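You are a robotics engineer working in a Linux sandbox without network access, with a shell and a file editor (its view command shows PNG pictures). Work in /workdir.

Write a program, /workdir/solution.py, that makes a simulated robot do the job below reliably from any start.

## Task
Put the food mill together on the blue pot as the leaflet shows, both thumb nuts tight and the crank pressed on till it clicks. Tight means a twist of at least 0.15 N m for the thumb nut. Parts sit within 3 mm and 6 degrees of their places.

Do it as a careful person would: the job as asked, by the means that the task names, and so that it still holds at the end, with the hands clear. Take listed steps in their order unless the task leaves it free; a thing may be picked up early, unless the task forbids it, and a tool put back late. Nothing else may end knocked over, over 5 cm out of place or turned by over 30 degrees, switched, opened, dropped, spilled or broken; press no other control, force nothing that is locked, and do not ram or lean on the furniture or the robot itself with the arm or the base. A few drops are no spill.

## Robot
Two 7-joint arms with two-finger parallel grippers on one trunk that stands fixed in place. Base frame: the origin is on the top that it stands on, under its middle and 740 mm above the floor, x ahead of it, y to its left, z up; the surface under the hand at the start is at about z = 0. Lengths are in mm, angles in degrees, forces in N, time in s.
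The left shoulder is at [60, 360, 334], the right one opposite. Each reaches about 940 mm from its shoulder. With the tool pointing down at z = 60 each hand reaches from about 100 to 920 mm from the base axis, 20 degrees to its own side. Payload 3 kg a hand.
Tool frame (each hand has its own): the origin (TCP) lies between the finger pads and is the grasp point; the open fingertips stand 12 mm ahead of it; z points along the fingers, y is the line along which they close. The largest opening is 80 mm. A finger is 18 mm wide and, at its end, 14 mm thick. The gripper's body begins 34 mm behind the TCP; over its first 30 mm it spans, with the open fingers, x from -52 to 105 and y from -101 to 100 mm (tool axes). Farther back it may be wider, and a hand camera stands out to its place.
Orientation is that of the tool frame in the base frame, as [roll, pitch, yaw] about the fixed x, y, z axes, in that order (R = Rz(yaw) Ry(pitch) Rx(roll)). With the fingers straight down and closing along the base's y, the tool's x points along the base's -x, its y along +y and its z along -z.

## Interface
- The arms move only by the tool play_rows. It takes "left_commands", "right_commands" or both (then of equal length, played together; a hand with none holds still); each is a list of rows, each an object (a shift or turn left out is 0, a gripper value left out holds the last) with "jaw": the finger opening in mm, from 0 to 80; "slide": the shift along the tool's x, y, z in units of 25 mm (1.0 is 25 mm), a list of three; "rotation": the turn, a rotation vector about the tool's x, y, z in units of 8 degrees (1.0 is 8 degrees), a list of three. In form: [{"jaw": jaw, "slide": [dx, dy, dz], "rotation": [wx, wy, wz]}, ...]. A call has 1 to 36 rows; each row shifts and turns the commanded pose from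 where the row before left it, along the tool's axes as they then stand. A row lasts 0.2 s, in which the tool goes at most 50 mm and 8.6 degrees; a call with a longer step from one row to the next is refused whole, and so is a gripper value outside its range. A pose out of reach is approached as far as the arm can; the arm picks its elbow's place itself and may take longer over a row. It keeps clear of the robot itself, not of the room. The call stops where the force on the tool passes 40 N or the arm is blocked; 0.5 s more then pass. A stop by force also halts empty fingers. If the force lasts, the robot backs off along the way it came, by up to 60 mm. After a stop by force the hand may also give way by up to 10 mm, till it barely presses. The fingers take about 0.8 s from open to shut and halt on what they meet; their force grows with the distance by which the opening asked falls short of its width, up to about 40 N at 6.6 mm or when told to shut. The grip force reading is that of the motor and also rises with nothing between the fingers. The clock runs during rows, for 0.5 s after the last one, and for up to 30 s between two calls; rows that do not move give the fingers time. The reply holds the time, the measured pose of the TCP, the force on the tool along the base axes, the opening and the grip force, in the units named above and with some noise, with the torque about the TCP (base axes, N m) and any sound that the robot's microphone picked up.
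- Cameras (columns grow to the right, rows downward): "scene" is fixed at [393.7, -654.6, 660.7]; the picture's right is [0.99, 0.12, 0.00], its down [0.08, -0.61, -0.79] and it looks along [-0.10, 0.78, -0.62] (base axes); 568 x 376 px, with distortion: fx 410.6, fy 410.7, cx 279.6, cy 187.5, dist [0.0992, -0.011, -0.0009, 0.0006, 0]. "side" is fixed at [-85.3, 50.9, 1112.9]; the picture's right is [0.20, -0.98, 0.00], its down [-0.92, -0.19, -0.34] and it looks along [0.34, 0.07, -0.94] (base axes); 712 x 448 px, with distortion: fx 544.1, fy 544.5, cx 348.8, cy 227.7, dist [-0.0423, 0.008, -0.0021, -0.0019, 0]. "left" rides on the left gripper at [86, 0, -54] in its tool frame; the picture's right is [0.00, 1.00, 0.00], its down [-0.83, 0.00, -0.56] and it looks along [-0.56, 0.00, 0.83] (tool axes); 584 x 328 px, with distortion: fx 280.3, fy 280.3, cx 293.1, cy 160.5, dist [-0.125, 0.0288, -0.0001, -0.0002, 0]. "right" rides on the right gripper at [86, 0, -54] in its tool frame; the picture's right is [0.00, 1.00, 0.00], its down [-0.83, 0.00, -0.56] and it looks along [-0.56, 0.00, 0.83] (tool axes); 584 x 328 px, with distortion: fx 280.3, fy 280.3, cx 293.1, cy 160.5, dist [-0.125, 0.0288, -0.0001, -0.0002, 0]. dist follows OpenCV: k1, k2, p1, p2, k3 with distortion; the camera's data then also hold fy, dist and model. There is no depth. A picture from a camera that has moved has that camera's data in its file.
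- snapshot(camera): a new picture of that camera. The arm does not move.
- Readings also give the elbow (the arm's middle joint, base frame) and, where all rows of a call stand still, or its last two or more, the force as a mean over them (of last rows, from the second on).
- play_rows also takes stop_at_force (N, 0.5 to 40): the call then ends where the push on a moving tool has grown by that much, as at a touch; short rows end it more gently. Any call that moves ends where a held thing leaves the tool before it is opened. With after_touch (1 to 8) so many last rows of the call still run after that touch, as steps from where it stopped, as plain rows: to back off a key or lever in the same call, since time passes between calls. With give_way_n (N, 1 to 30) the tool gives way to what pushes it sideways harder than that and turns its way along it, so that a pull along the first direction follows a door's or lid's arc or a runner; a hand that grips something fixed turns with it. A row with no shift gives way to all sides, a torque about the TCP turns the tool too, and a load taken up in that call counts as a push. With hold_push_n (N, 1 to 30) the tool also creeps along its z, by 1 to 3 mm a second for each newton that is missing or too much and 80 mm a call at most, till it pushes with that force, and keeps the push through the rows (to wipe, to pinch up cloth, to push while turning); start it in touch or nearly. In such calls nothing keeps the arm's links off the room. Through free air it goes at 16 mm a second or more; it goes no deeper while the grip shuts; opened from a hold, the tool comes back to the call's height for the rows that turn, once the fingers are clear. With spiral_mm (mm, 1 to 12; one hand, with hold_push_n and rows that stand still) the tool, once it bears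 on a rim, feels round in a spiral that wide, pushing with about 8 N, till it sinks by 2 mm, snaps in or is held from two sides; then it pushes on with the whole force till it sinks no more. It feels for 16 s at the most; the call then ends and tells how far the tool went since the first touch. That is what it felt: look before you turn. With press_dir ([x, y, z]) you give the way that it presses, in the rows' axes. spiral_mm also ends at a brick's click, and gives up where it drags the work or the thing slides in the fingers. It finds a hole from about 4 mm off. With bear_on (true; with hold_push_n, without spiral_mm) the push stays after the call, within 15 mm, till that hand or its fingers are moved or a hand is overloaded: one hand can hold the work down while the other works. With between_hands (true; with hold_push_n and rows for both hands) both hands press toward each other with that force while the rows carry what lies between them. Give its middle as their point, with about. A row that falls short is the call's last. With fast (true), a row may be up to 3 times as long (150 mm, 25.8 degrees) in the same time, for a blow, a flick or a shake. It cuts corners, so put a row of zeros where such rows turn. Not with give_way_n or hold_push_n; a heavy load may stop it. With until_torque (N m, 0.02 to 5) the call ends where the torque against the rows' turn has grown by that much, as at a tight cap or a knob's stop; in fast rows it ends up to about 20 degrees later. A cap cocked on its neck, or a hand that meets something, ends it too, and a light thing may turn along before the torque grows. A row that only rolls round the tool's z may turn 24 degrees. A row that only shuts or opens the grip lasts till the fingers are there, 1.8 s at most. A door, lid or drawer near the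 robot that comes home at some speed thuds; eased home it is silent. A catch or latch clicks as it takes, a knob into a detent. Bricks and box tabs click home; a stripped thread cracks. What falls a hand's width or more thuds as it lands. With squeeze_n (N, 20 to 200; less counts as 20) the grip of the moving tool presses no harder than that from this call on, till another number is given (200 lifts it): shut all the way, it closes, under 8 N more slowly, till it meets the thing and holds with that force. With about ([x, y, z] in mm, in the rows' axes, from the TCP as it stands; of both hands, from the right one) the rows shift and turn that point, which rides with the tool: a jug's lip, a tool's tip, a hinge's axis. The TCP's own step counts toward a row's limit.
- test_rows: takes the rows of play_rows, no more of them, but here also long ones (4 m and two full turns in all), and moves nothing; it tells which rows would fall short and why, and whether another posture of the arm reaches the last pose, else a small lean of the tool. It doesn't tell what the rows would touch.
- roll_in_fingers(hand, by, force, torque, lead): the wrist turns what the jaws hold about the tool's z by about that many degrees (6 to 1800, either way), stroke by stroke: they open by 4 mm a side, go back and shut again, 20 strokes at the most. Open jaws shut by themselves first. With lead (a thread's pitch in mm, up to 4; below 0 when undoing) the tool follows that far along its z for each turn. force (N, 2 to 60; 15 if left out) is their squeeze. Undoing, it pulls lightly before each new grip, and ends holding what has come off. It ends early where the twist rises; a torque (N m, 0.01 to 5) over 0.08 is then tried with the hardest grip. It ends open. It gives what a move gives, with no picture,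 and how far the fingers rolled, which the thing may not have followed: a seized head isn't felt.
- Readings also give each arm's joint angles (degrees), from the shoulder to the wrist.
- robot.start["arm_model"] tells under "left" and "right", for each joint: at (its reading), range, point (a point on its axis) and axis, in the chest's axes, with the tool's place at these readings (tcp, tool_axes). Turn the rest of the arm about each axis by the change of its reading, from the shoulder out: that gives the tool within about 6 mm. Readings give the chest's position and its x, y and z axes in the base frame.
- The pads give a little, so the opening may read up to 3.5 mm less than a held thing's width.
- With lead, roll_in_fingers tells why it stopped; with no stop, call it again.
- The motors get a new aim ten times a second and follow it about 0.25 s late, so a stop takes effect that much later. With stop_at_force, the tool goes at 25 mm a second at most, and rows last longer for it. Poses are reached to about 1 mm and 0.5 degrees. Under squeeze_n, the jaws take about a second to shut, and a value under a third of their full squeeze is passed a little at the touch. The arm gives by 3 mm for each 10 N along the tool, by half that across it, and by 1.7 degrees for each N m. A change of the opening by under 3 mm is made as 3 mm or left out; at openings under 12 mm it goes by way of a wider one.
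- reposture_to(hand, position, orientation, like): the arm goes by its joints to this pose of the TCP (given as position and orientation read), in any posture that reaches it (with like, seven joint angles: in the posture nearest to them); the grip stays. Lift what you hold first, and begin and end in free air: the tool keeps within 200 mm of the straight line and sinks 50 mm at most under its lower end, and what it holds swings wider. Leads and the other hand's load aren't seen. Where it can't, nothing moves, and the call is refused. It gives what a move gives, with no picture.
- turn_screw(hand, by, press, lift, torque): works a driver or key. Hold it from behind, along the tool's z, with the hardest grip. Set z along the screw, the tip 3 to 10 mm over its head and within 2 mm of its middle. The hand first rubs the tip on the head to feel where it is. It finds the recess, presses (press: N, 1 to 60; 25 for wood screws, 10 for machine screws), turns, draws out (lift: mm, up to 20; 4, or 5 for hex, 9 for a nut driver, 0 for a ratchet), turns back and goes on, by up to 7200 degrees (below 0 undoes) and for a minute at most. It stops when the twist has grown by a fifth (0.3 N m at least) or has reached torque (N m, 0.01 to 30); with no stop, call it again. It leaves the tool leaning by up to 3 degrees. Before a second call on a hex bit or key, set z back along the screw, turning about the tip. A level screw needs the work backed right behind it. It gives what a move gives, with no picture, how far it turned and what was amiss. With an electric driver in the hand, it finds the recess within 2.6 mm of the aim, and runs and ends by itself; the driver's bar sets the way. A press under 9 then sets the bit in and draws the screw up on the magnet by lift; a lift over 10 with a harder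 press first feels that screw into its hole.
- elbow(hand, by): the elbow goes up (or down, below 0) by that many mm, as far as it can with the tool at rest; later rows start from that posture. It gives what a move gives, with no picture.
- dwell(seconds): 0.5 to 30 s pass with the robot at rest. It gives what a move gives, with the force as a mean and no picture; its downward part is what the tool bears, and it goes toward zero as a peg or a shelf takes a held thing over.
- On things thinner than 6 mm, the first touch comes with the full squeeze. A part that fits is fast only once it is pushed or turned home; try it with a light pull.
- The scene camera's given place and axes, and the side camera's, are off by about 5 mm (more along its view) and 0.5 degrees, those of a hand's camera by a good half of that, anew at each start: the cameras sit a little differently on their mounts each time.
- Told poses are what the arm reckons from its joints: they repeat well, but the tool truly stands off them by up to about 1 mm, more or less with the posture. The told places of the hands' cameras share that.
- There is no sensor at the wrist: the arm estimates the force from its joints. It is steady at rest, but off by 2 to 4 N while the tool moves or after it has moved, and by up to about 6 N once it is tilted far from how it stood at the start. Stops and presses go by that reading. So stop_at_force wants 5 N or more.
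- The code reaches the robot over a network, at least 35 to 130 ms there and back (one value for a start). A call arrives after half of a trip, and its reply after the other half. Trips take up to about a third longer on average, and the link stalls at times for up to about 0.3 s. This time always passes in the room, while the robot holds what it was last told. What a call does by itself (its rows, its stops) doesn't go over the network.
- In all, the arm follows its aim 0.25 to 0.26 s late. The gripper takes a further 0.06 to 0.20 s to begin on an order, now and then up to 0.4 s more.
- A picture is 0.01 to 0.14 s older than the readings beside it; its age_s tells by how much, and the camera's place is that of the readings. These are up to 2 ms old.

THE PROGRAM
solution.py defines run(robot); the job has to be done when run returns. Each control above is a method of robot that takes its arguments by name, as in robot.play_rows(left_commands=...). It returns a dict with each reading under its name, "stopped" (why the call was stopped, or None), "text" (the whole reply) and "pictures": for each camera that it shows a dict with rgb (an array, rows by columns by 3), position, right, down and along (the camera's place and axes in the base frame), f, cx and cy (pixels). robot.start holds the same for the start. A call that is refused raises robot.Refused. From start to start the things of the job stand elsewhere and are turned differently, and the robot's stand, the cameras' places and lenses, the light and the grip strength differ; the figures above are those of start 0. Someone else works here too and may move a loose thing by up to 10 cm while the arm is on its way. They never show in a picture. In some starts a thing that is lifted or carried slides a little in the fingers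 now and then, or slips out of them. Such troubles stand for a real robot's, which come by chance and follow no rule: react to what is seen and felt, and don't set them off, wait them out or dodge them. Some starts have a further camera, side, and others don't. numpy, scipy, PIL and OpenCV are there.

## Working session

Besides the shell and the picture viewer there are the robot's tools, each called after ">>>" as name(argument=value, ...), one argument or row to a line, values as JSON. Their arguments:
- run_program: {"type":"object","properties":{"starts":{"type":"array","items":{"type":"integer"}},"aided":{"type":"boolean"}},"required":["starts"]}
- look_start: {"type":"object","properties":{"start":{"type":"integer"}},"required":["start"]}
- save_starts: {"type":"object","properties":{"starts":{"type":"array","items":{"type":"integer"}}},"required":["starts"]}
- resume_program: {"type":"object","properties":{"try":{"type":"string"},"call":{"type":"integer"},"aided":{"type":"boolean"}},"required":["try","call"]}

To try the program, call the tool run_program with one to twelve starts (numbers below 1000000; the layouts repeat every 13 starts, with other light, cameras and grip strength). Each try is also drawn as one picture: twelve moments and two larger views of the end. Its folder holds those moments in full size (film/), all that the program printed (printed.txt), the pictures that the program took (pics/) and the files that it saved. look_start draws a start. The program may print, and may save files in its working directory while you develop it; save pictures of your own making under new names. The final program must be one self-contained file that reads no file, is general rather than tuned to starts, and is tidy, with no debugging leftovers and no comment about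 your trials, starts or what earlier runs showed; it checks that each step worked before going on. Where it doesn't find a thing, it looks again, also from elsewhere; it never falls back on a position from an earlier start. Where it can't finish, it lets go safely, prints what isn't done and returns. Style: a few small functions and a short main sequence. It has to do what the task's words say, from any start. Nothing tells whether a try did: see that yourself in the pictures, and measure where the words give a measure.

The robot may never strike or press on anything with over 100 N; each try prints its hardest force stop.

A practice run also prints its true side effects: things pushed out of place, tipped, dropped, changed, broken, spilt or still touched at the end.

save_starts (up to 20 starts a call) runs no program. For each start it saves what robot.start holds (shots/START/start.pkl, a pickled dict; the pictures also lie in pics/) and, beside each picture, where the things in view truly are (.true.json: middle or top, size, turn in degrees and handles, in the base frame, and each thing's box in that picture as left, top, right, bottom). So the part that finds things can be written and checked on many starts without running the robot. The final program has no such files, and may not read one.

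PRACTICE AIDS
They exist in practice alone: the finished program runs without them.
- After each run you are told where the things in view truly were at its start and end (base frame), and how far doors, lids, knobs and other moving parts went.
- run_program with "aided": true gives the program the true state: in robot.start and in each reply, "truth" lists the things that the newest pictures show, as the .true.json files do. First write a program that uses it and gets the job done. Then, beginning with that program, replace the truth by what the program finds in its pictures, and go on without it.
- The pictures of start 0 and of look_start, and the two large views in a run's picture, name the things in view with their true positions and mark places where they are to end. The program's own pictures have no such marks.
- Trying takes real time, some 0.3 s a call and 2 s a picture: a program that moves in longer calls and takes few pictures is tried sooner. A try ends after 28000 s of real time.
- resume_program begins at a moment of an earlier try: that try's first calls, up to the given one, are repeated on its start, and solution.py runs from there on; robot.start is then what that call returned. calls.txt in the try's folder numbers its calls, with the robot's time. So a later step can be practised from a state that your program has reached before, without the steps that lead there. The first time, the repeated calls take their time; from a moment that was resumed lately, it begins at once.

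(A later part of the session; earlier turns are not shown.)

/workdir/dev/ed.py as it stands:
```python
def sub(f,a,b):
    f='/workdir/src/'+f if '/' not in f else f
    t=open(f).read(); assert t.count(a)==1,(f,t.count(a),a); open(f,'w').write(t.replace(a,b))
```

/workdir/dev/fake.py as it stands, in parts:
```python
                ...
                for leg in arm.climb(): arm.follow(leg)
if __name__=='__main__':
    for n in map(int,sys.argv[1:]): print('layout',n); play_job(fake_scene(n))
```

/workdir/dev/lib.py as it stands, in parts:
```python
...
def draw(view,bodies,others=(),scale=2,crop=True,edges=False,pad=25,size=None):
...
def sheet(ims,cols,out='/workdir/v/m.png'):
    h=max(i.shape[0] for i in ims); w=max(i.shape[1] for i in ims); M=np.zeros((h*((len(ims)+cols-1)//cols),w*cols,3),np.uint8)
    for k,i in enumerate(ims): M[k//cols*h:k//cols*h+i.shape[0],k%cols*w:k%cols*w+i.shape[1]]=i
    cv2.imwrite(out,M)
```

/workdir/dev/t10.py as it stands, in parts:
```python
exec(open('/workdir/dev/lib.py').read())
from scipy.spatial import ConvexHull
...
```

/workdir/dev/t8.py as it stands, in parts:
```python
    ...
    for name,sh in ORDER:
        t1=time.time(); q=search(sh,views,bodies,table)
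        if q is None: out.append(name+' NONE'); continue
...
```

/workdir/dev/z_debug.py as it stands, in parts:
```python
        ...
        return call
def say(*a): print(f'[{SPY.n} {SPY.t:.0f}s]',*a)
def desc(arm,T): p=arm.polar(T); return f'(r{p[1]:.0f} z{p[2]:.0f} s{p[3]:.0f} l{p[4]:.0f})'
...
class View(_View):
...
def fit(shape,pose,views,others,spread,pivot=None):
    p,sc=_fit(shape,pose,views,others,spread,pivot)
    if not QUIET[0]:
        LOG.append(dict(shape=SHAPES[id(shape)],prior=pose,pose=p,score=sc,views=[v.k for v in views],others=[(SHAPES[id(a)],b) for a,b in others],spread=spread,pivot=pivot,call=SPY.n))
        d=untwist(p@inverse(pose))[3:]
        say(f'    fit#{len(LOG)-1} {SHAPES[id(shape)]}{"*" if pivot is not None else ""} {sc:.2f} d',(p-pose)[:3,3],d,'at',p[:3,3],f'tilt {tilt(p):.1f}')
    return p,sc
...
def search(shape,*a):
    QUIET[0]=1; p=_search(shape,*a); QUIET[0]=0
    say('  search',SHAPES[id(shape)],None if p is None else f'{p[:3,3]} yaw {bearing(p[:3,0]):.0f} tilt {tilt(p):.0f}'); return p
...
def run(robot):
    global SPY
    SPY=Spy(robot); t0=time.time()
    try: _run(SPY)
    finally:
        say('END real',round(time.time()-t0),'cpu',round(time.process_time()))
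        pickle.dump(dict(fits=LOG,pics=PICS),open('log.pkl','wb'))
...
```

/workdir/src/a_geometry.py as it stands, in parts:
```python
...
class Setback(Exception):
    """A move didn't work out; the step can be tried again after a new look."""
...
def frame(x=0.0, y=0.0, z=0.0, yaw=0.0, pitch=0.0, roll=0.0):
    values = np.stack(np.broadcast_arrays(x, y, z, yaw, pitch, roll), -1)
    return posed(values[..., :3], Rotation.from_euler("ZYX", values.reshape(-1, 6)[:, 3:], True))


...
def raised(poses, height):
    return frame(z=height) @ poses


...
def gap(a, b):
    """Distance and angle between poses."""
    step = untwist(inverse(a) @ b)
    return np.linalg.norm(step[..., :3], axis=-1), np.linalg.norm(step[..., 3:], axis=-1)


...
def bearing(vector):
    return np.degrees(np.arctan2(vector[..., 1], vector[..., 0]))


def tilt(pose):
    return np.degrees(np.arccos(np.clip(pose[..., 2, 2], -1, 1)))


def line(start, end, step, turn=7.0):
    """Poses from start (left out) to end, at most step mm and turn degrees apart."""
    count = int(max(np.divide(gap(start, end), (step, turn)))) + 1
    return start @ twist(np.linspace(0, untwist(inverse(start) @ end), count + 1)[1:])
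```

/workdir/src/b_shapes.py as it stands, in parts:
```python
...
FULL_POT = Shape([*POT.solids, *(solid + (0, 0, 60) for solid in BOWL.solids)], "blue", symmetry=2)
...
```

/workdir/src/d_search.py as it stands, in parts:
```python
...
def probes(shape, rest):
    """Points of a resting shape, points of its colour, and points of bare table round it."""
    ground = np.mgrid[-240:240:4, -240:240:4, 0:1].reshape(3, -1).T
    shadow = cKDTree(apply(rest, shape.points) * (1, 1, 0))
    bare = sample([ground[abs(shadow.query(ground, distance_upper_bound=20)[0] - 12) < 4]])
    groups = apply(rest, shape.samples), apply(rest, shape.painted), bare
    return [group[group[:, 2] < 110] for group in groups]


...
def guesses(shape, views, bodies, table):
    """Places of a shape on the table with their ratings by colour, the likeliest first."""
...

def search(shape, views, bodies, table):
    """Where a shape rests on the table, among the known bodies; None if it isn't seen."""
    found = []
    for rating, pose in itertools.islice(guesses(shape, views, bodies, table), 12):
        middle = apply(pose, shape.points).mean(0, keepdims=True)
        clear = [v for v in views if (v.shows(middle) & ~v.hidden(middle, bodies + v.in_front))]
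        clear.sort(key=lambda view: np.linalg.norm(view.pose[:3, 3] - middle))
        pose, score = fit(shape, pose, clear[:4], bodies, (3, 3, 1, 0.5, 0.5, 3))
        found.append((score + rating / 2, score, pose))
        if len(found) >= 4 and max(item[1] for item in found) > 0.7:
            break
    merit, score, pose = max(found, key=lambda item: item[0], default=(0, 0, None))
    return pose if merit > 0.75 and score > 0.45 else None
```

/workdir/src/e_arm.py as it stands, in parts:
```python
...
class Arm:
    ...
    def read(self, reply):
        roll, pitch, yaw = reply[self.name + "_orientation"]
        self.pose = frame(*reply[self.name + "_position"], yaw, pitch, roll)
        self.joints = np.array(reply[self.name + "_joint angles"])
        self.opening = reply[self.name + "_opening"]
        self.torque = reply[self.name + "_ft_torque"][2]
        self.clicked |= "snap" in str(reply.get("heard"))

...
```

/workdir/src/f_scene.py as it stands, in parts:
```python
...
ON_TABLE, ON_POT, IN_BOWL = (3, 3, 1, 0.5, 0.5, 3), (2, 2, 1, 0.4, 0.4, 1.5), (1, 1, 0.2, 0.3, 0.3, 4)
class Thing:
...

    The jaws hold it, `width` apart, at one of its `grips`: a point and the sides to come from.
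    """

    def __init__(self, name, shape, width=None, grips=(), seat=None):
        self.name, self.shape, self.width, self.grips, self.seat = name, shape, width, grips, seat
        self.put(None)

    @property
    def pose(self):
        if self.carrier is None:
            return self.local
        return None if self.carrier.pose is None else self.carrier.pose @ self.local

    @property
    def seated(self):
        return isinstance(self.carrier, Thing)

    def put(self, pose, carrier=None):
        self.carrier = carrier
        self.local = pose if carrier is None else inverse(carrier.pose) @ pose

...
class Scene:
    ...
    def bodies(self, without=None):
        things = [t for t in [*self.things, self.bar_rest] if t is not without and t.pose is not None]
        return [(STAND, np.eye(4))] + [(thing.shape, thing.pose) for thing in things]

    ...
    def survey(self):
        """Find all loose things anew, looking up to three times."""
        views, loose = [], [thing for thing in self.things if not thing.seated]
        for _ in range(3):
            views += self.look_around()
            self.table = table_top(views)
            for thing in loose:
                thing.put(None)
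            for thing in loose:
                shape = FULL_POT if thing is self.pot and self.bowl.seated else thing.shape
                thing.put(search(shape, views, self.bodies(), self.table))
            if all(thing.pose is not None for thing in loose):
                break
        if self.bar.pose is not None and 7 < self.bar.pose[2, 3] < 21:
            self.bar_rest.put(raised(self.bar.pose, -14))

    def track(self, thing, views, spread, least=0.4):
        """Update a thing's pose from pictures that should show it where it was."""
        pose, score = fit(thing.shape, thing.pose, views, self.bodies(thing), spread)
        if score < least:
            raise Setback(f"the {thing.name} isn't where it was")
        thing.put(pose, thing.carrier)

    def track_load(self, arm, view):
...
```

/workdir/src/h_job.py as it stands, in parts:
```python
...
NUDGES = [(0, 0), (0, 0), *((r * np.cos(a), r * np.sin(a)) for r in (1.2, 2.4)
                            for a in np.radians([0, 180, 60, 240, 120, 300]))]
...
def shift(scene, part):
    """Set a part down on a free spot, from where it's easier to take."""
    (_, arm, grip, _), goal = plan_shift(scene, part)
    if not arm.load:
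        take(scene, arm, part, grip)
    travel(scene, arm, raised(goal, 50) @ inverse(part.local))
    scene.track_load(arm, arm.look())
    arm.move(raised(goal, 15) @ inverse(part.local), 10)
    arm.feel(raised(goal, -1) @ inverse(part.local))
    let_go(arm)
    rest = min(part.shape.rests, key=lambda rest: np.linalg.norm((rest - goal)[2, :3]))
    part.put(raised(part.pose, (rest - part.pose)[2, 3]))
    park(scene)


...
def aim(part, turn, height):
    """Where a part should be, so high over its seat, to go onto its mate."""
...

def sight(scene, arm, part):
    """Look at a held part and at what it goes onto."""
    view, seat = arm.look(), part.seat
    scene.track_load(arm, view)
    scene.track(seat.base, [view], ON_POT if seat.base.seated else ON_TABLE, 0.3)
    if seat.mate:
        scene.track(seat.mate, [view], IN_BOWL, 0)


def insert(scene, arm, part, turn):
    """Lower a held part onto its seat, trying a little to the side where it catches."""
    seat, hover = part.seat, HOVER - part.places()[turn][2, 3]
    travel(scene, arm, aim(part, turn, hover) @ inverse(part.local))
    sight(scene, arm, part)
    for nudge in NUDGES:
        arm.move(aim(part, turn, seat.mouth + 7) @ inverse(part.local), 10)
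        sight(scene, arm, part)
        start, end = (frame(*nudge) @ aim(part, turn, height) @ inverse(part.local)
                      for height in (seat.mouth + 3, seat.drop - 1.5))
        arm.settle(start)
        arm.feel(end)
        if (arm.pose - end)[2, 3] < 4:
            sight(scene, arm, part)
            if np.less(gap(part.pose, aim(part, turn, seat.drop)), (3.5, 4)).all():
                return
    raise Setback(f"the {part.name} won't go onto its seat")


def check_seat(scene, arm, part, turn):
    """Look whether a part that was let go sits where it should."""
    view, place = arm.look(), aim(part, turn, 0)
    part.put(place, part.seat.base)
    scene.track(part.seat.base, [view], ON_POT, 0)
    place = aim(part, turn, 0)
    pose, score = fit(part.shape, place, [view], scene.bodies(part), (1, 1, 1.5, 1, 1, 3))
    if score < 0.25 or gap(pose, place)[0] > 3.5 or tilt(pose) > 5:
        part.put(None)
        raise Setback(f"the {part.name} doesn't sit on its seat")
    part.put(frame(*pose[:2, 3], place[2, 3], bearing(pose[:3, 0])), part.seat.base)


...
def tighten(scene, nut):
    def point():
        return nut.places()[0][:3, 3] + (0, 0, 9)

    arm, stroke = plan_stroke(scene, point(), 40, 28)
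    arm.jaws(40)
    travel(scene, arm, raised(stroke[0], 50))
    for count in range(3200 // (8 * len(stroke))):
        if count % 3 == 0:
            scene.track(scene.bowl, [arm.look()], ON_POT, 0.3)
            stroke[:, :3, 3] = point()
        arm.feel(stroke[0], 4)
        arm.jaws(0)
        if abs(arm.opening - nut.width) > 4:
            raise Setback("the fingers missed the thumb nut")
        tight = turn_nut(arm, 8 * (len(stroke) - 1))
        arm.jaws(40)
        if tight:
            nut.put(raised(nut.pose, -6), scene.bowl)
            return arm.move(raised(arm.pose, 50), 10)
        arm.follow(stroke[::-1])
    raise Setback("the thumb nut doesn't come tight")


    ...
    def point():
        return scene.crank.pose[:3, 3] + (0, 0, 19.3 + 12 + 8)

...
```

>>> run_program(
  starts=[0,5,6],
  aided=true,
)

```text
start 0: the program ran to its end; ended at 498 s after 254 calls; force stops 0; side effects: mill bowl is still touched; picture: runs/029_start0/film.png
truly, at the start (base frame, mm): enamel pot middle [183.0, 148.0, 45.0], turned -98.0 degrees; mill bowl middle [364.0, 452.0, 48.0], turned 78.0 degrees; sieve disc middle [72.0, -135.0, 10.0], turned 88.0 degrees; mill paddle middle [326.0, -172.0, 52.0], turned -10.0 degrees; spacer sleeve middle [350.0, 93.0, 8.0], turned -25.0 degrees; cross bar middle [507.0, 53.0, 18.0], turned -80.0 degrees; thumb nut middle [356.0, 22.0, 8.0], turned 136.0 degrees; thumb nut middle [432.0, -220.0, 8.0], turned -8.0 degrees; mill crank middle [165.0, -17.0, 10.0], turned 36.0 degrees; leaflet middle [671.0, 127.0, 133.0], turned -89.0 degrees; bar rest middle [507.0, 53.0, 7.0], turned -80.0 degrees
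truly, at the end (base frame, mm): enamel pot middle [183.0, 148.0, 45.0], turned -98.0 degrees; mill bowl middle [184.0, 149.0, 152.0], turned -98.0 degrees; sieve disc middle [72.0, -135.0, 10.0], turned 88.0 degrees; mill paddle middle [326.0, -172.0, 52.0], turned -10.0 degrees; spacer sleeve middle [350.0, 93.0, 8.0], turned -25.0 degrees; cross bar middle [507.0, 53.0, 18.0], turned -80.0 degrees; thumb nut middle [356.0, 22.0, 8.0], turned 136.0 degrees; thumb nut middle [432.0, -220.0, 8.0], turned -8.0 degrees; mill crank middle [165.0, -17.0, 10.0], turned 36.0 degrees; bar rest middle [507.0, 53.0, 7.0], turned -80.0 degrees; leaflet middle [671.0, 127.0, 133.0], turned -89.0 degrees
it#29 POT 0.70 d [ 0.1  0.2 -0.2] [-0.2  0.1 -0.1] at [182.8 148.    0.6] tilt 0.7
[192 371s]     fit#30 BOWL* 0.77 d [-0.1  0.   0. ] [0.1 0.1 0.1] at [182.8 149.9 102.9] tilt 0.7
[192 371s]     fit#31 BOWL* 0.77 d [-0.1  0.   0. ] [0.1 0.1 0.1] at [182.7 149.9 102.9] tilt 0.7
[192 371s]     fit#32 POT 0.18 d [ 1.   1.7 -0.1] [ 0.  -0.  -0.1] at [183.8 149.7   0.5] tilt 0.7
Setback: the pot isn't where it was
[192 371s] plan bowl shift 14.5 left (r320 z168 s37 l23) -> (r533 z65 s6 l23)
[195 381s]     fit#33 BOWL* 0.78 d [ 0.6  0.3 -0.9] [ 0.1 -0.6 -0.1] at [401.6 619.5  50.5] tilt 0.6
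[195 381s]     fit#34 BOWL* 0.78 d [ 0.6  0.3 -0.9] [ 0.1 -0.6 -0.1] at [401.6 619.5  50.5] tilt 0.6
[197 386s]   feel False left [ 0.1  0.5 -1.3] F [0.4, 0.9, 0.8]
[241 444s]   search LEAFLET [670.8 127.3   1.1] yaw -89 tilt 0
[241 444s]   search POT [183.  147.5   1.6] yaw 83 tilt 1
[241 444s]   search BOWL [399.7 618.7  -0.5] yaw 135 tilt 0
[241 444s]   search DISC [  72.1 -134.6    1.7] yaw -0 tilt 0
[241 444s]   search BAR [507.2  53.6  15. ] yaw 100 tilt 1
[241 444s]   search CRANK [129.6 -19.3  10. ] yaw 36 tilt 91
[241 444s]   search PADDLE [ 324.6 -169.4   -0.2] yaw -7 tilt 0
[241 444s]   search NUT [356.4  22.4   0.2] yaw 0 tilt 0
[241 444s]   search NUT [ 432.  -219.2   -0.9] yaw 0 tilt 0
[241 444s]   search SPACER [350.2  92.7   0.8] yaw 0 tilt 0
[241 444s] plan bowl seat 6.1 left (r533 z65 s6 l15) -> (r322 z128 s37 l15)
[245 479s]     fit#35 BOWL 0.80 d [0.2 0.3 0.2] [ 0.5 -0.  -0.1] at [399.9 619.   -0.2] tilt 0.1
[247 481s]     fit#36 BOWL 0.78 d [-0.3  0.2  0.2] [ 0.  -0.1 -0.2] at [399.7 619.2  -0. ] tilt 0.1
[247 481s]     fit#37 BOWL 0.79 d [-0.   0.1 -0.1] [0.3 0.3 0.2] at [399.6 619.3  -0.1] tilt 0.4
[248 484s]   feel False left [ 0.2 -0.6  0.3] F [-0.2, 1.0, 2.0]
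[249 486s]   shut 22.1
[252 495s]     fit#38 BOWL* 0.75 d [ 1.3 -0.2 -1.1] [-0.5 -1.4 -0.1] at [185.  146.7 195.4] tilt 1.9
[252 495s]     fit#39 BOWL* 0.77 d [ 1.3 -0.2 -1.1] [-0.4 -1.6 -0. ] at [185.  146.7 195.3] tilt 2.0
[252 495s]     fit#40 POT 0.56 d [ 0.6  0.4 -0.3] [-0.  -0.  -0.1] at [183.6 147.9   1.3] tilt 0.5
[254 498s]     fit#41 BOWL* 0.78 d [ 0.1  0.1 -0.1] [-0.  -0.2 -0. ] at [184.4 149.  103.9] tilt 0.5
[254 498s]     fit#42 BOWL* 0.78 d [ 0.1  0.1 -0.1] [-0.  -0.2 -0. ] at [184.4 149.  103.9] tilt 0.5
[254 498s]     fit#43 POT 0.00 d [0. 0. 0.] [ 0.  0. -0.] at [183.6 147.9   1.3] tilt 0.5
Setback: the pot isn't where it was
[254 498s] END real 502 cpu 178
QUIT (debug limit)

start 5: the program ran to its end; ended at 489 s after 259 calls; force stops 0; side effects: mill bowl is still touched; picture: runs/029_start5/film.png
truly, at the start (base frame, mm): enamel pot middle [473.0, -48.0, 45.0], turned -92.0 degrees; mill bowl middle [470.0, -321.0, 48.0], turned -107.0 degrees; sieve disc middle [654.0, 218.0, 10.0], turned 18.0 degrees; mill paddle middle [342.0, 388.0, 52.0], turned 149.0 degrees; spacer sleeve middle [444.0, 208.0, 8.0], turned -23.0 degrees; cross bar middle [350.0, 200.0, 18.0], turned 88.0 degrees; thumb nut middle [544.0, 224.0, 8.0], turned 57.0 degrees; thumb nut middle [610.0, 115.0, 8.0], turned 164.0 degrees; mill crank middle [601.0, 348.0, 10.0], turned -30.0 degrees; bar rest middle [350.0, 200.0, 7.0], turned 88.0 degrees; leaflet middle [182.0, -75.0, 133.0], turned 91.0 degrees
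truly, at the end (base frame, mm): enamel pot middle [473.0, -48.0, 45.0], turned -92.0 degrees; mill bowl middle [473.0, -48.0, 150.0], turned -92.0 degrees; sieve disc middle [654.0, 218.0, 10.0], turned 18.0 degrees; mill paddle middle [342.0, 388.0, 52.0], turned 149.0 degrees; spacer sleeve middle [444.0, 208.0, 8.0], turned -23.0 degrees; cross bar middle [350.0, 200.0, 18.0], turned 88.0 degrees; thumb nut middle [544.0, 224.0, 8.0], turned 57.0 degrees; thumb nut middle [610.0, 115.0, 8.0], turned 164.0 degrees; mill crank middle [601.0, 348.0, 10.0], turned -30.0 degrees; bar rest middle [350.0, 200.0, 7.0], turned 88.0 degrees; leaflet middle [182.0, -75.0, 133.0], turned 91.0 degrees
it#29 POT 0.68 d [ 0.3  1.5 -0. ] [ 0.  -0.  -0.1] at [473.9 -46.8   0.7] tilt 0.5
[194 362s]     fit#30 BOWL* 0.83 d [ 0.6 -0.1  0.2] [ 0.1  0.1 -0.2] at [476.  -45.9 104.4] tilt 0.8
[194 362s]     fit#31 BOWL* 0.84 d [ 0.4 -0.5  0.2] [ 0.4 -0.  -0.7] at [475.8 -46.3 104.3] tilt 1.0
[194 362s]     fit#32 POT 0.00 d [0. 0. 0.] [ 0. -0.  0.] at [473.9 -46.8   0.7] tilt 0.5
Setback: the pot isn't where it was
[195 364s] plan bowl shift 11.9 right (r443 z170 s132 l1) -> (r540 z67 s-74 l-0)
[199 376s]     fit#33 BOWL* 0.84 d [ 0.1 -0.4 -0.5] [-0.2  0.   0. ] at [ 580.4 -400.    49.1] tilt 0.3
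[199 376s]     fit#34 BOWL* 0.84 d [ 0.5 -0.9 -0.6] [ 0.   0.3 -0.3] at [ 580.8 -400.6   48.9] tilt 0.3
[201 380s]   feel False left [ 0.5 -0.3 -1.3] F [0.4, 0.1, -0.5]
[244 436s]   search LEAFLET [182.1 -75.9   1. ] yaw 91 tilt 0
[244 436s]   search POT [473.4 -48.5   0. ] yaw 88 tilt 0
[244 436s]   search BOWL [ 579.7 -400.7    1.5] yaw 0 tilt 0
[244 436s]   search DISC [653.2 216.3   1.3] yaw 0 tilt 0
[244 436s]   search BAR [349.9 199.6  13.7] yaw 88 tilt 0
[244 436s]   search CRANK [584.9 379.5   8.8] yaw -30 tilt 91
[244 436s]   search PADDLE [342.9 383.8   0.1] yaw 29 tilt 0
[244 436s]   search NUT [609.2 113.9   0.4] yaw 0 tilt 0
[244 436s]   search NUT [543.8 223.1   0.3] yaw 0 tilt 0
[244 436s]   search SPACER [444.  206.6   0.4] yaw 0 tilt 0
[244 436s] plan bowl seat 2.3 right (r540 z68 s-74 l-0) -> (r604 z126 s-33 l0)
[248 472s]     fit#35 BOWL 0.84 d [-0.5  1.3 -0.8] [0.2 0.3 0.1] at [ 579.2 -399.4    0.8] tilt 0.1
[252 475s]     fit#36 BOWL 0.85 d [ 0.1 -0.  -0.1] [-0.3  0.5 -0.4] at [ 579.4 -399.4    0.6] tilt 0.7
[252 475s]     fit#37 BOWL 0.85 d [-0.1 -0.   0. ] [ 0.3 -0.5  0.3] at [ 579.2 -399.5    0.7] tilt 0.1
[253 479s]   feel False left [ 0.  -0.3  0.5] F [-0.5, 0.7, 1.3]
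[254 480s]   shut 21.9
[257 486s]     fit#38 BOWL* 0.78 d [ 1.1  0.1 -0.1] [ 0.2  0.8 -0.1] at [474.9 -46.8 197. ] tilt 1.0
[257 486s]     fit#39 BOWL* 0.79 d [1.1 0.1 0.1] [ 0.2  1.1 -0.2] at [475.  -46.8 197.2] tilt 1.2
[257 486s]     fit#40 POT 0.75 d [1.1 0.9 0.1] [ 0. -0. -0.] at [474.4 -47.7   0.2] tilt 0.3
[259 489s]     fit#41 BOWL* 0.82 d [ 0.1 -0.3  0. ] [0.2 0.2 0.1] at [473.8 -48.7 102.5] tilt 0.6
[259 489s]     fit#42 BOWL* 0.83 d [-0.7  0.2  0.2] [-0.1 -0.1 -0.2] at [473.  -48.2 102.7] tilt 0.5
[259 489s]     fit#43 POT 0.00 d [0. 0. 0.] [-0.  0. -0.] at [474.4 -47.7   0.2] tilt 0.3
Setback: the pot isn't where it was
[259 489s] END real 468 cpu 155
QUIT (debug limit)

start 6: the program ran to its end; ended at 747 s after 394 calls; force stops 0; side effects: none; picture: runs/029_start6/film.png
truly, at the start (base frame, mm): enamel pot middle [524.0, 20.0, 45.0], turned 20.0 degrees; mill bowl middle [572.0, -281.0, 48.0], turned -7.0 degrees; sieve disc middle [512.0, 228.0, 10.0], turned 85.0 degrees; mill paddle middle [356.0, 488.0, 52.0], turned -155.0 degrees; spacer sleeve middle [634.0, 248.0, 8.0], turned -121.0 degrees; cross bar middle [311.0, 284.0, 18.0], turned 80.0 degrees; thumb nut middle [348.0, 112.0, 8.0], turned 37.0 degrees; thumb nut middle [707.0, 308.0, 8.0], turned -177.0 degrees; mill crank middle [543.0, 414.0, 10.0], turned 90.0 degrees; bar rest middle [311.0, 284.0, 7.0], turned 80.0 degrees
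truly, at the end (base frame, mm): enamel pot middle [528.0, 13.0, 45.0], turned 19.0 degrees; mill bowl middle [530.0, 2.0, 116.0], turned 18.0 degrees; sieve disc middle [508.0, 166.0, 10.0], turned 87.0 degrees; mill paddle middle [356.0, 488.0, 52.0], turned -155.0 degrees; spacer sleeve middle [634.0, 248.0, 8.0], turned -121.0 degrees; cross bar middle [311.0, 284.0, 18.0], turned 80.0 degrees; thumb nut middle [348.0, 112.0, 8.0], turned 37.0 degrees; thumb nut middle [707.0, 308.0, 8.0], turned -177.0 degrees; mill crank middle [543.0, 414.0, 10.0], turned 90.0 degrees
441s]   search CRANK [523.1 383.3  10.1] yaw 91 tilt 91
[246 441s]   search PADDLE [358.1 486.5  -0.1] yaw 86 tilt 0
[246 441s]   search NUT [348.1 111.5   0.2] yaw -0 tilt 0
[246 441s]   search NUT [706.8 308.2  -0.1] yaw -0 tilt 0
[246 441s]   search SPACER [633.5 247.6  -0.2] yaw -0 tilt 0
[282 518s]   search LEAFLET [ 203.3 -101.6    0.4] yaw 92 tilt 1
[282 518s]   search FULL_POT None
[282 518s]   search DISC [507.9 166.   -1. ] yaw -0 tilt 0
[282 518s]   search BAR [310.  283.7  13.7] yaw 80 tilt 0
[282 518s]   search CRANK [523.  383.3  10.1] yaw 91 tilt 91
[282 518s]   search PADDLE [358.  486.5   0.6] yaw 86 tilt 0
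[282 518s]   search NUT [348.1 111.3  -0.2] yaw -0 tilt 0
[282 518s]   search NUT [706.6 308.2   0.2] yaw -0 tilt 0
[282 518s]   search SPACER [633.7 247.8   0.1] yaw -0 tilt 0
Setback: the sieve disc or its place can't be seen
[322 598s]   search LEAFLET [ 203.6 -101.3    0.1] yaw 92 tilt 1
[322 598s]   search FULL_POT None
[322 598s]   search DISC [507.9 165.7   0.1] yaw -0 tilt 0
[322 598s]   search BAR [309.9 283.6  13.6] yaw 80 tilt 1
[322 598s]   search CRANK [523.5 383.7   8.9] yaw 90 tilt 91
[322 598s]   search PADDLE [358.1 485.8  -0.5] yaw 85 tilt 0
[322 598s]   search NUT [347.8 111.2   0.1] yaw 0 tilt 0
[322 598s]   search NUT [707.1 308.1   0. ] yaw -0 tilt 0
[322 598s]   search SPACER [634.1 247.8  -0.3] yaw 0 tilt 0
[358 670s]   search LEAFLET [ 203.8 -101.5   -0.1] yaw 92 tilt 1
[358 670s]   search FULL_POT None
[358 670s]   search DISC [508.  165.8   0.1] yaw 0 tilt 0
[358 670s]   search BAR [310.  283.4  13.3] yaw 80 tilt 1
[358 670s]   search CRANK [523.4 383.9   8.9] yaw 90 tilt 91
[358 670s]   search PADDLE [358.1 486.   -0.5] yaw 84 tilt 0
[358 670s]   search NUT [348.  111.   -0.2] yaw 0 tilt 0
[358 670s]   search NUT [707.  308.3   0.2] yaw 0 tilt 0
[358 670s]   search SPACER [634.  247.9   0.1] yaw -0 tilt 0
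[394 747s]   search LEAFLET [ 203.8 -101.5   -0.1] yaw 92 tilt 1
[394 747s]   search FULL_POT None
[394 747s]   search DISC [507.9 165.9  -0.3] yaw -0 tilt 0
[394 747s]   search BAR [310.  283.4  13.3] yaw 80 tilt 1
[394 747s]   search CRANK [523.3 383.8   8.9] yaw 90 tilt 91
[394 747s]   search PADDLE [358.1 485.8  -0.2] yaw 85 tilt 0
[394 747s]   search NUT [348.1 110.9  -0.1] yaw 0 tilt 0
[394 747s]   search NUT [706.5 308.1   0.3] yaw 0 tilt 0
[394 747s]   search SPACER [634.  247.9   0.1] yaw -0 tilt 0
Setback: the sieve disc or its place can't be seen
[394 747s] END real 739 cpu 311
QUIT (debug limit)
```

```bash
cd /workdir && head -75 runs/029_start6/printed.txt | cut -c1-150 | grep -v "search [LDCNS]\|search BAR\|search PAD"
```

```text
[0 0s] STEP make_room
[31 40s]     fit#0 OPEN_JAWS* 0.75 d [-0.7  1.   0.5] [ 0.1  0.2 -0. ] at [-0.7  1.   0.5] tilt 0.2
[49 63s]     fit#1 OPEN_JAWS* 0.74 d [-1.5 -1.9  2.5] [-0.2  0.1  0.1] at [-1.5 -1.9  2.5] tilt 0.2
[49 63s]   search POT [524.2  20.1   0.8] yaw 20 tilt 0
[49 63s]   search BOWL [ 571.6 -280.8    0. ] yaw 173 tilt 0
[49 63s] STEP mount bowl
[49 63s] plan bowl seat 1.8 left (r750 z66 s-52 l0) -> (r491 z127 s-41 l0)
[54 102s]     fit#2 BOWL 0.69 d [ 0.6  0.1 -0.3] [-0.1 -0.1 -0.1] at [ 572.2 -280.7   -0.3] tilt 0.0
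[58 105s]     fit#3 BOWL 0.52 d [-1.3 -1.5  0.4] [-0.7  0.7 -1.2] at [ 570.9 -282.2    0.2] tilt 1.0
[58 105s]     fit#4 BOWL 0.62 d [ 1.3  1.4 -0.5] [ 0.7 -0.7  1.2] at [ 572.2 -280.8   -0.3] tilt 0.1
[59 109s]   feel False left [ 0.2 -0.4  0.6] F [1.1, -1.4, 0.8]
[60 110s]   shut 22.1
[63 117s]     fit#5 BOWL* 0.52 d [-1.1  3.   0.7] [ 0.8  0.2 -0.1] at [522.8  22.3 194.7] tilt 0.6
[63 117s]     fit#6 BOWL* 0.55 d [-2.   0.8  3.5] [-1.   0.9 -0.1] at [521.9  20.  197.6] tilt 1.8
[63 117s]     fit#7 POT 0.72 d [ 0.7 -1.4 -0.5] [-0.6 -0.1 -0.1] at [524.9  18.7   0.3] tilt 0.8
[65 120s]     fit#8 BOWL* 0.54 d [-0.   0.1  0.7] [-0.2 -0.   0.1] at [525.   19.6 103.8] tilt 0.5
[65 120s]     fit#9 BOWL* 0.54 d [-0.1  0.1  0.8] [-0.2 -0.   0. ] at [524.9  19.6 103.8] tilt 0.5
[65 120s]     fit#10 POT 0.66 d [ 0.2 -0.6 -0.1] [-0.3  0.1  0.1] at [525.1  18.1   0.2] tilt 1.0
[69 128s]   stop: play_rows stopped in row 19 (left hand): the force on the tool changed by as much as was asked; the 
[69 128s]   feel True left [-0.2 -0.1 -5.7] F [0.2, -1.4, -1.9]
[71 129s]     fit#11 BOWL* 0.53 d [-0.3  0.5 -0.6] [ 0.4 -0.  -0.1] at [524.   19.7 100.4] tilt 1.0
[71 129s]     fit#12 BOWL* 0.53 d [-0.3  0.5 -0.6] [ 0.4 -0.  -0.2] at [524.   19.7 100.5] tilt 1.0
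[71 129s]     fit#13 POT 0.68 d [-0.5  0.3 -0.1] [ 0.1  0.1 -0.2] at [524.6  18.4   0.1] tilt 0.8
[74 136s]   stop: play_rows stopped in row 20 (left hand): the force on the tool changed by as much as was asked; the 
[74 136s]   feel True left [ 0.   0.2 -4.5] F [1.2, -1.7, -3.8]
[76 137s]     fit#14 BOWL* 0.55 d [-0.5 -0.4  0.4] [-0.4  0.6  0.1] at [524.2  19.1 101.7] tilt 1.0
[76 137s]     fit#15 BOWL* 0.55 d [-0.1  0.   0.1] [-0.1  0.2  0. ] at [524.6  19.5 101.4] tilt 0.7
[76 137s]     fit#16 POT 0.67 d [ 0.3 -0.2 -0.1] [ 0.  -0.  -0.1] at [525.   18.3   0.1] tilt 0.8
[80 145s]   stop: play_rows stopped in row 20 (left hand): the force on the tool changed by as much as was asked; the 
[80 145s]   feel True left [ 1.1  0.2 -5.5] F [1.1, 0.5, -2.5]
[82 146s]     fit#17 BOWL* 0.56 d [-0.1  0.1 -0.2] [ 0.1  0.  -0.1] at [525.3  18.9 101. ] tilt 0.5
[82 146s]     fit#18 BOWL* 0.56 d [-0.1  0.  -0.2] [ 0.1  0.  -0.1] at [525.3  18.8 101.1] tilt 0.5
[82 146s]     fit#19 POT 0.65 d [-0.2 -0.3  0.1] [-0.1  0.1 -0.1] at [524.8  18.    0.2] tilt 0.9
[86 154s]   stop: play_rows stopped in row 21 (left hand): the force on the tool changed by as much as was asked; the 
[86 154s]   feel True left [-0.7 -0.6 -5.2] F [0.1, -2.0, -1.6]
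[88 155s]     fit#20 BOWL* 0.55 d [1.  0.3 0. ] [ 0.3 -0.8  0. ] at [525.2  18.3 101.8] tilt 1.3
[88 155s]     fit#21 BOWL* 0.55 d [1.  0.3 0.1] [ 0.3 -0.8  0. ] at [525.3  18.3 101.8] tilt 1.3
[88 155s]     fit#22 POT 0.67 d [ 0.3 -0.2 -0.2] [ 0.1 -0.2  0. ] at [525.   17.8  -0.1] tilt 0.9
[92 162s]   stop: play_rows stopped in row 20 (left hand): the force on the tool changed by as much as was asked; the 
[92 162s]   feel True left [-0.1 -0.1 -4.4] F [1.9, -1.3, -4.0]
[94 164s]     fit#23 BOWL* 0.55 d [-0.4 -0.6  0.9] [-0.6  0.2 -0.1] at [524.1  17.9 101.9] tilt 0.7
[94 164s]     fit#24 BOWL* 0.55 d [-0.1 -0.8  1.2] [-0.7 -0.1 -0.1] at [524.3  17.7 102.2] tilt 0.5
[94 164s]     fit#25 POT 0.66 d [0.4 0.2 1.3] [-0.2 -0.  -0.2] at [525.4  18.    1.3] tilt 1.1
[96 170s]   stop: play_rows stopped in row 20 (left hand): the force on the tool changed by as much as was asked; the 
[96 170s]   feel True left [-0.3 -0.8 -3.3] F [1.7, -0.1, -2.7]
[97 170s]     fit#26 BOWL* 0.56 d [-0.2  0.1 -0.5] [0.1 0.4 0.1] at [524.2  17.9  63.9] tilt 0.8
[97 170s]     fit#27 BOWL* 0.55 d [ 0.7 -0.4  0.2] [-0.1 -0.4  0.1] at [525.1  17.4  64.7] tilt 1.0
[97 170s]     fit#28 POT 0.64 d [ 0.5 -0.5  1.2] [ 0.6 -0.7 -0.1] at [526.   17.5   2.4] tilt 1.2
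[100 174s]     fit#29 POT 0.62 d [-0.2  0.1 -0.1] [-0.9  0.4  0.4] at [525.7  17.6   2.4] tilt 1.5
[100 174s]     fit#30 BOWL 0.60 d [ 0.4 -0.9 -2.1] [ 0.6  0.3 -0.1] at [525.4  18.1  60.3] tilt 0.7
[100 174s] STEP mount sieve disc
[103 181s] plan sieve disc seat 2.6 left (r471 z24 s-54 l0) -> (r577 z88 s-74 l0)
[108 196s]     fit#31 DISC 0.86 d [ 0.6 -0.1 -1.2] [ 0.1  0.  -0.1] at [512.  227.5  -0.5] tilt 0.5
[112 200s]     fit#32 DISC 0.12 d [ 0.8 -5.1  0.7] [-0.   0.1 -0.3] at [512.8 222.4   0.2] tilt 0.5
Setback: the sieve disc isn't where it was
[155 259s]   search FULL_POT [525.8  17.2   0.2] yaw 140 tilt 0
[155 259s] plan sieve disc seat 4.0 left (r488 z23 s-37 l0) -> (r578 z86 s56 l0)
[160 297s]     fit#33 DISC 0.88 d [ 0.7 -0.2 -0.7] [0.2 0.1 0.1] at [508.4 165.4  -0.6] tilt 0.3
[164 301s]     fit#34 DISC 0.82 d [0.  0.1 0.4] [-0.  -0.1  0.6] at [508.4 165.5  -0.2] tilt 0.2
```

```bash
cd /workdir && sed -n 76,125p runs/029_start6/printed.txt | cut -c1-150 | grep -v "search [LDCNS]\|search BAR\|search PAD"; cat > dev/showfit.py <<'EOF'
exec(open('/workdir/dev/lib.py').read())
def load(run):
    L=pickle.load(open(glob.glob(f'/workdir/runs/{run}*/log.pkl')[0],'rb')); return L
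def view_of(L,k):
    e=L['pics'][k]; pic=dict(e['pic'])
    if pic['rgb'].ndim<3: pic['rgb']=cv2.imdecode(pic['rgb'],1)
    return View(pic,e['pose'],[(globals()[a],b) for a,b in e['front']])
def bodies_of(f): return [(globals()[a],b) for a,b in f['others']]
if __name__=='__main__':
    L=load(sys.argv[1]); ims=[]; ns=list(map(int,sys.argv[2:])); cols=1 if len(ns)==1 else 2 if len(ns)<5 else 3
    for n in ns:
        f=L['fits'][n]; v=view_of(L,f['views'][-1])
        im=draw(v,[(globals()[f['shape']],f['pose'])],bodies_of(f),size=(1400//cols,900//cols),pad=40); cv2.putText(im,f"{n} {f['shape']} {f['score']:.2f}",(5,18),0,.6,(0,255,255),2); ims.append(im)
    sheet(ims,cols)
EOF
export OMP_NUM_THREADS=1 OPENBLAS_NUM_THREADS=1; python dev/showfit.py 029_start6 3 6 7 30
```

```text
[164 301s]     fit#35 DISC 0.85 d [-0.   0.  -0.1] [ 0.  0. -0.] at [508.4 165.5  -0.3] tilt 0.3
[165 303s]   stop: play_rows stopped in row 5 (left hand): the force on the tool changed by as much as was asked; the c
[165 303s]   feel True left [  0.2   0.6 -26.5] F [2.4, 0.8, 2.1]
[166 304s]   stop: play_rows stopped in row 3 (left hand): the force on the tool changed by as much as was asked; the c
[166 304s]   feel True left [  0.4   0.2 -25.7] F [0.7, 1.9, 2.2]
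Setback: the fingers met something beside the sieve disc
[210 365s]   search FULL_POT None
[246 441s]   search FULL_POT None
[282 518s]   search FULL_POT None
Setback: the sieve disc or its place can't be seen
[322 598s]   search FULL_POT None
[358 670s]   search FULL_POT None
```

View /workdir/v/m.png

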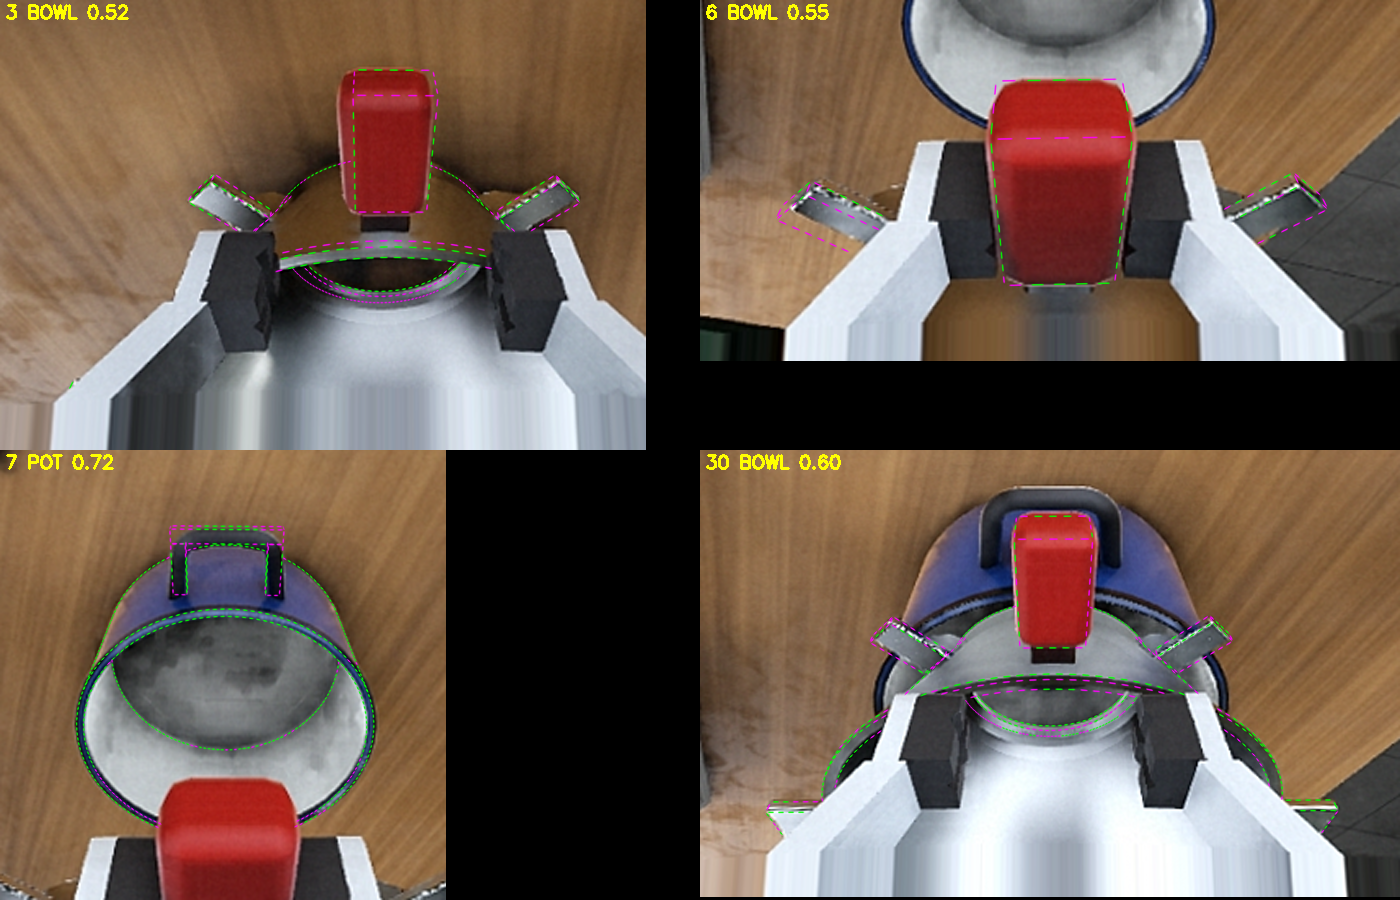

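```bash
cd /workdir && python - <<'EOF'
exec(open('dev/ed.py').read())
sub('a_geometry.py','''def line(start, end''','''def levelled(pose, rests):
    """The pose as it would be on the nearest of the rests."""
    rest = min(rests, key=lambda rest: np.linalg.norm((rest - pose)[2] * (20, 20, 20, 1)))
    return frame(*pose[:2, 3], 0, bearing(pose[:3, :3] @ rest[0, :3])) @ rest


def line(start, end''')
sub('d_search.py',"group[:, 2] < 110","group[:, 2] < 140")
sub('d_search.py','''def search(shape, views, bodies, table):
    """Where a shape rests on the table, among the known bodies; None if it isn't seen."""
    found = []
    for rating, pose in itertools.islice(guesses(shape, views, bodies, table), 12):
''','''def search(shape, views, bodies, table, last):
    """Where a shape rests on the table, among the known bodies; None if it isn't seen."""
    found, hints = [], [] if last is None else [(0.7, levelled(last, shape.rests))]
    for rating, pose in [*hints, *itertools.islice(guesses(shape, views, bodies, table), 12)]:
''')
sub('f_scene.py','''        views, loose = [], [thing for thing in self.things if not thing.seated]
''','''        views, loose = [], {thing: thing.pose for thing in self.things if not thing.seated}
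''')
sub('f_scene.py','''            for thing in loose:
                shape = FULL_POT if thing is self.pot and self.bowl.seated else thing.shape
                thing.put(search(shape, views, self.bodies(), self.table))
''','''            for thing, last in loose.items():
                shape = FULL_POT if thing is self.pot and self.bowl.seated else thing.shape
                thing.put(search(shape, views, self.bodies(), self.table, last))
''')
sub('f_scene.py','''    def track(self, thing, views, spread, least=0.4):
        """Update a thing's pose from pictures that should show it where it was."""
        pose, score = fit(thing.shape, thing.pose, views, self.bodies(thing), spread)
        if score < least:
            raise Setback(f"the {thing.name} isn't where it was")
        thing.put(pose, thing.carrier)
''','''    def track(self, thing, views, spread, needed=True):
        """Update a thing's pose from pictures that may show it where it was."""
        rests = [frame(z=thing.height)] if thing.seated else thing.shape.rests
        pose, score = fit(thing.shape, levelled(thing.pose, rests), views, self.bodies(thing), spread)
        if score > 0.4:
            thing.put(pose, thing.carrier)
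        elif needed:
            raise Setback(f"the {thing.name} isn't where it was")
''')
sub('f_scene.py','''    def put(self, pose, carrier=None):''','''    @property
    def height(self):
        """Of its seat, over the table."""
        return self.seat.point[2] + self.seat.base.height if self.seat else 0

    def put(self, pose, carrier=None):''')
sub('h_job.py','''    rest = min(part.shape.rests, key=lambda rest: np.linalg.norm((rest - goal)[2, :3]))
    part.put(raised(part.pose, (rest - part.pose)[2, 3]))
''','''    part.put(levelled(part.pose, part.shape.rests))
''')
sub('h_job.py','''def sight(scene, arm, part):''','''def sight(scene, arm, part, needed=False):''')
sub('h_job.py','''    scene.track(seat.base, [view], ON_POT if seat.base.seated else ON_TABLE, 0.3)
    if seat.mate:
        scene.track(seat.mate, [view], IN_BOWL, 0)
''','''    scene.track(seat.base, [view], ON_POT if seat.base.seated else ON_TABLE, needed)
    if seat.mate:
        scene.track(seat.mate, [view], IN_BOWL, False)
''')
sub('h_job.py','''    sight(scene, arm, part)
    for nudge in NUDGES:''','''    sight(scene, arm, part, needed=True)
    for nudge in NUDGES:''')
sub('h_job.py','''        if (arm.pose - end)[2, 3] < 4:
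            sight(scene, arm, part)
            if np.less(gap(part.pose, aim(part, turn, seat.drop)), (3.5, 4)).all():
                return
''','''        if (arm.pose - end)[2, 3] < 1.5 + min(seat.mouth / 2, 7):
            sight(scene, arm, part)
            off = part.pose - aim(part, turn, seat.drop)
            if np.hypot(*off[:2, 3]) < 4 and off[2, 3] < min(seat.mouth / 2, 7) and tilt(part.pose) < 5:
                return
''')
sub('h_job.py',"scene.track(part.seat.base, [view], ON_POT, 0)","scene.track(part.seat.base, [view], ON_POT, False)")
t=open('src/h_job.py').read().replace("ON_POT, 0.3)","ON_POT)"); open('src/h_job.py','w').write(t)
sub('dev/t8.py',"search(sh,views,bodies,table)","search(sh,views,bodies,table,None)")
sub('dev/z_debug.py',"def say(*a): print(f'[{SPY.n} {SPY.t:.0f}s]',*a)","""LOGF=open('log.txt','w'); _print=print
def say(*a): _print(f'[{SPY.n} {SPY.t:.0f}s]',*a,file=LOGF,flush=True)
def print(*a): say(*a); _print(SPY.n,*[str(x)[:110] for x in a])""")
sub('dev/z_debug.py',"say('END real'","print('END real'")
EOF
python dev/build.py dev/z_debug.py
```

```text
1362 lines
```

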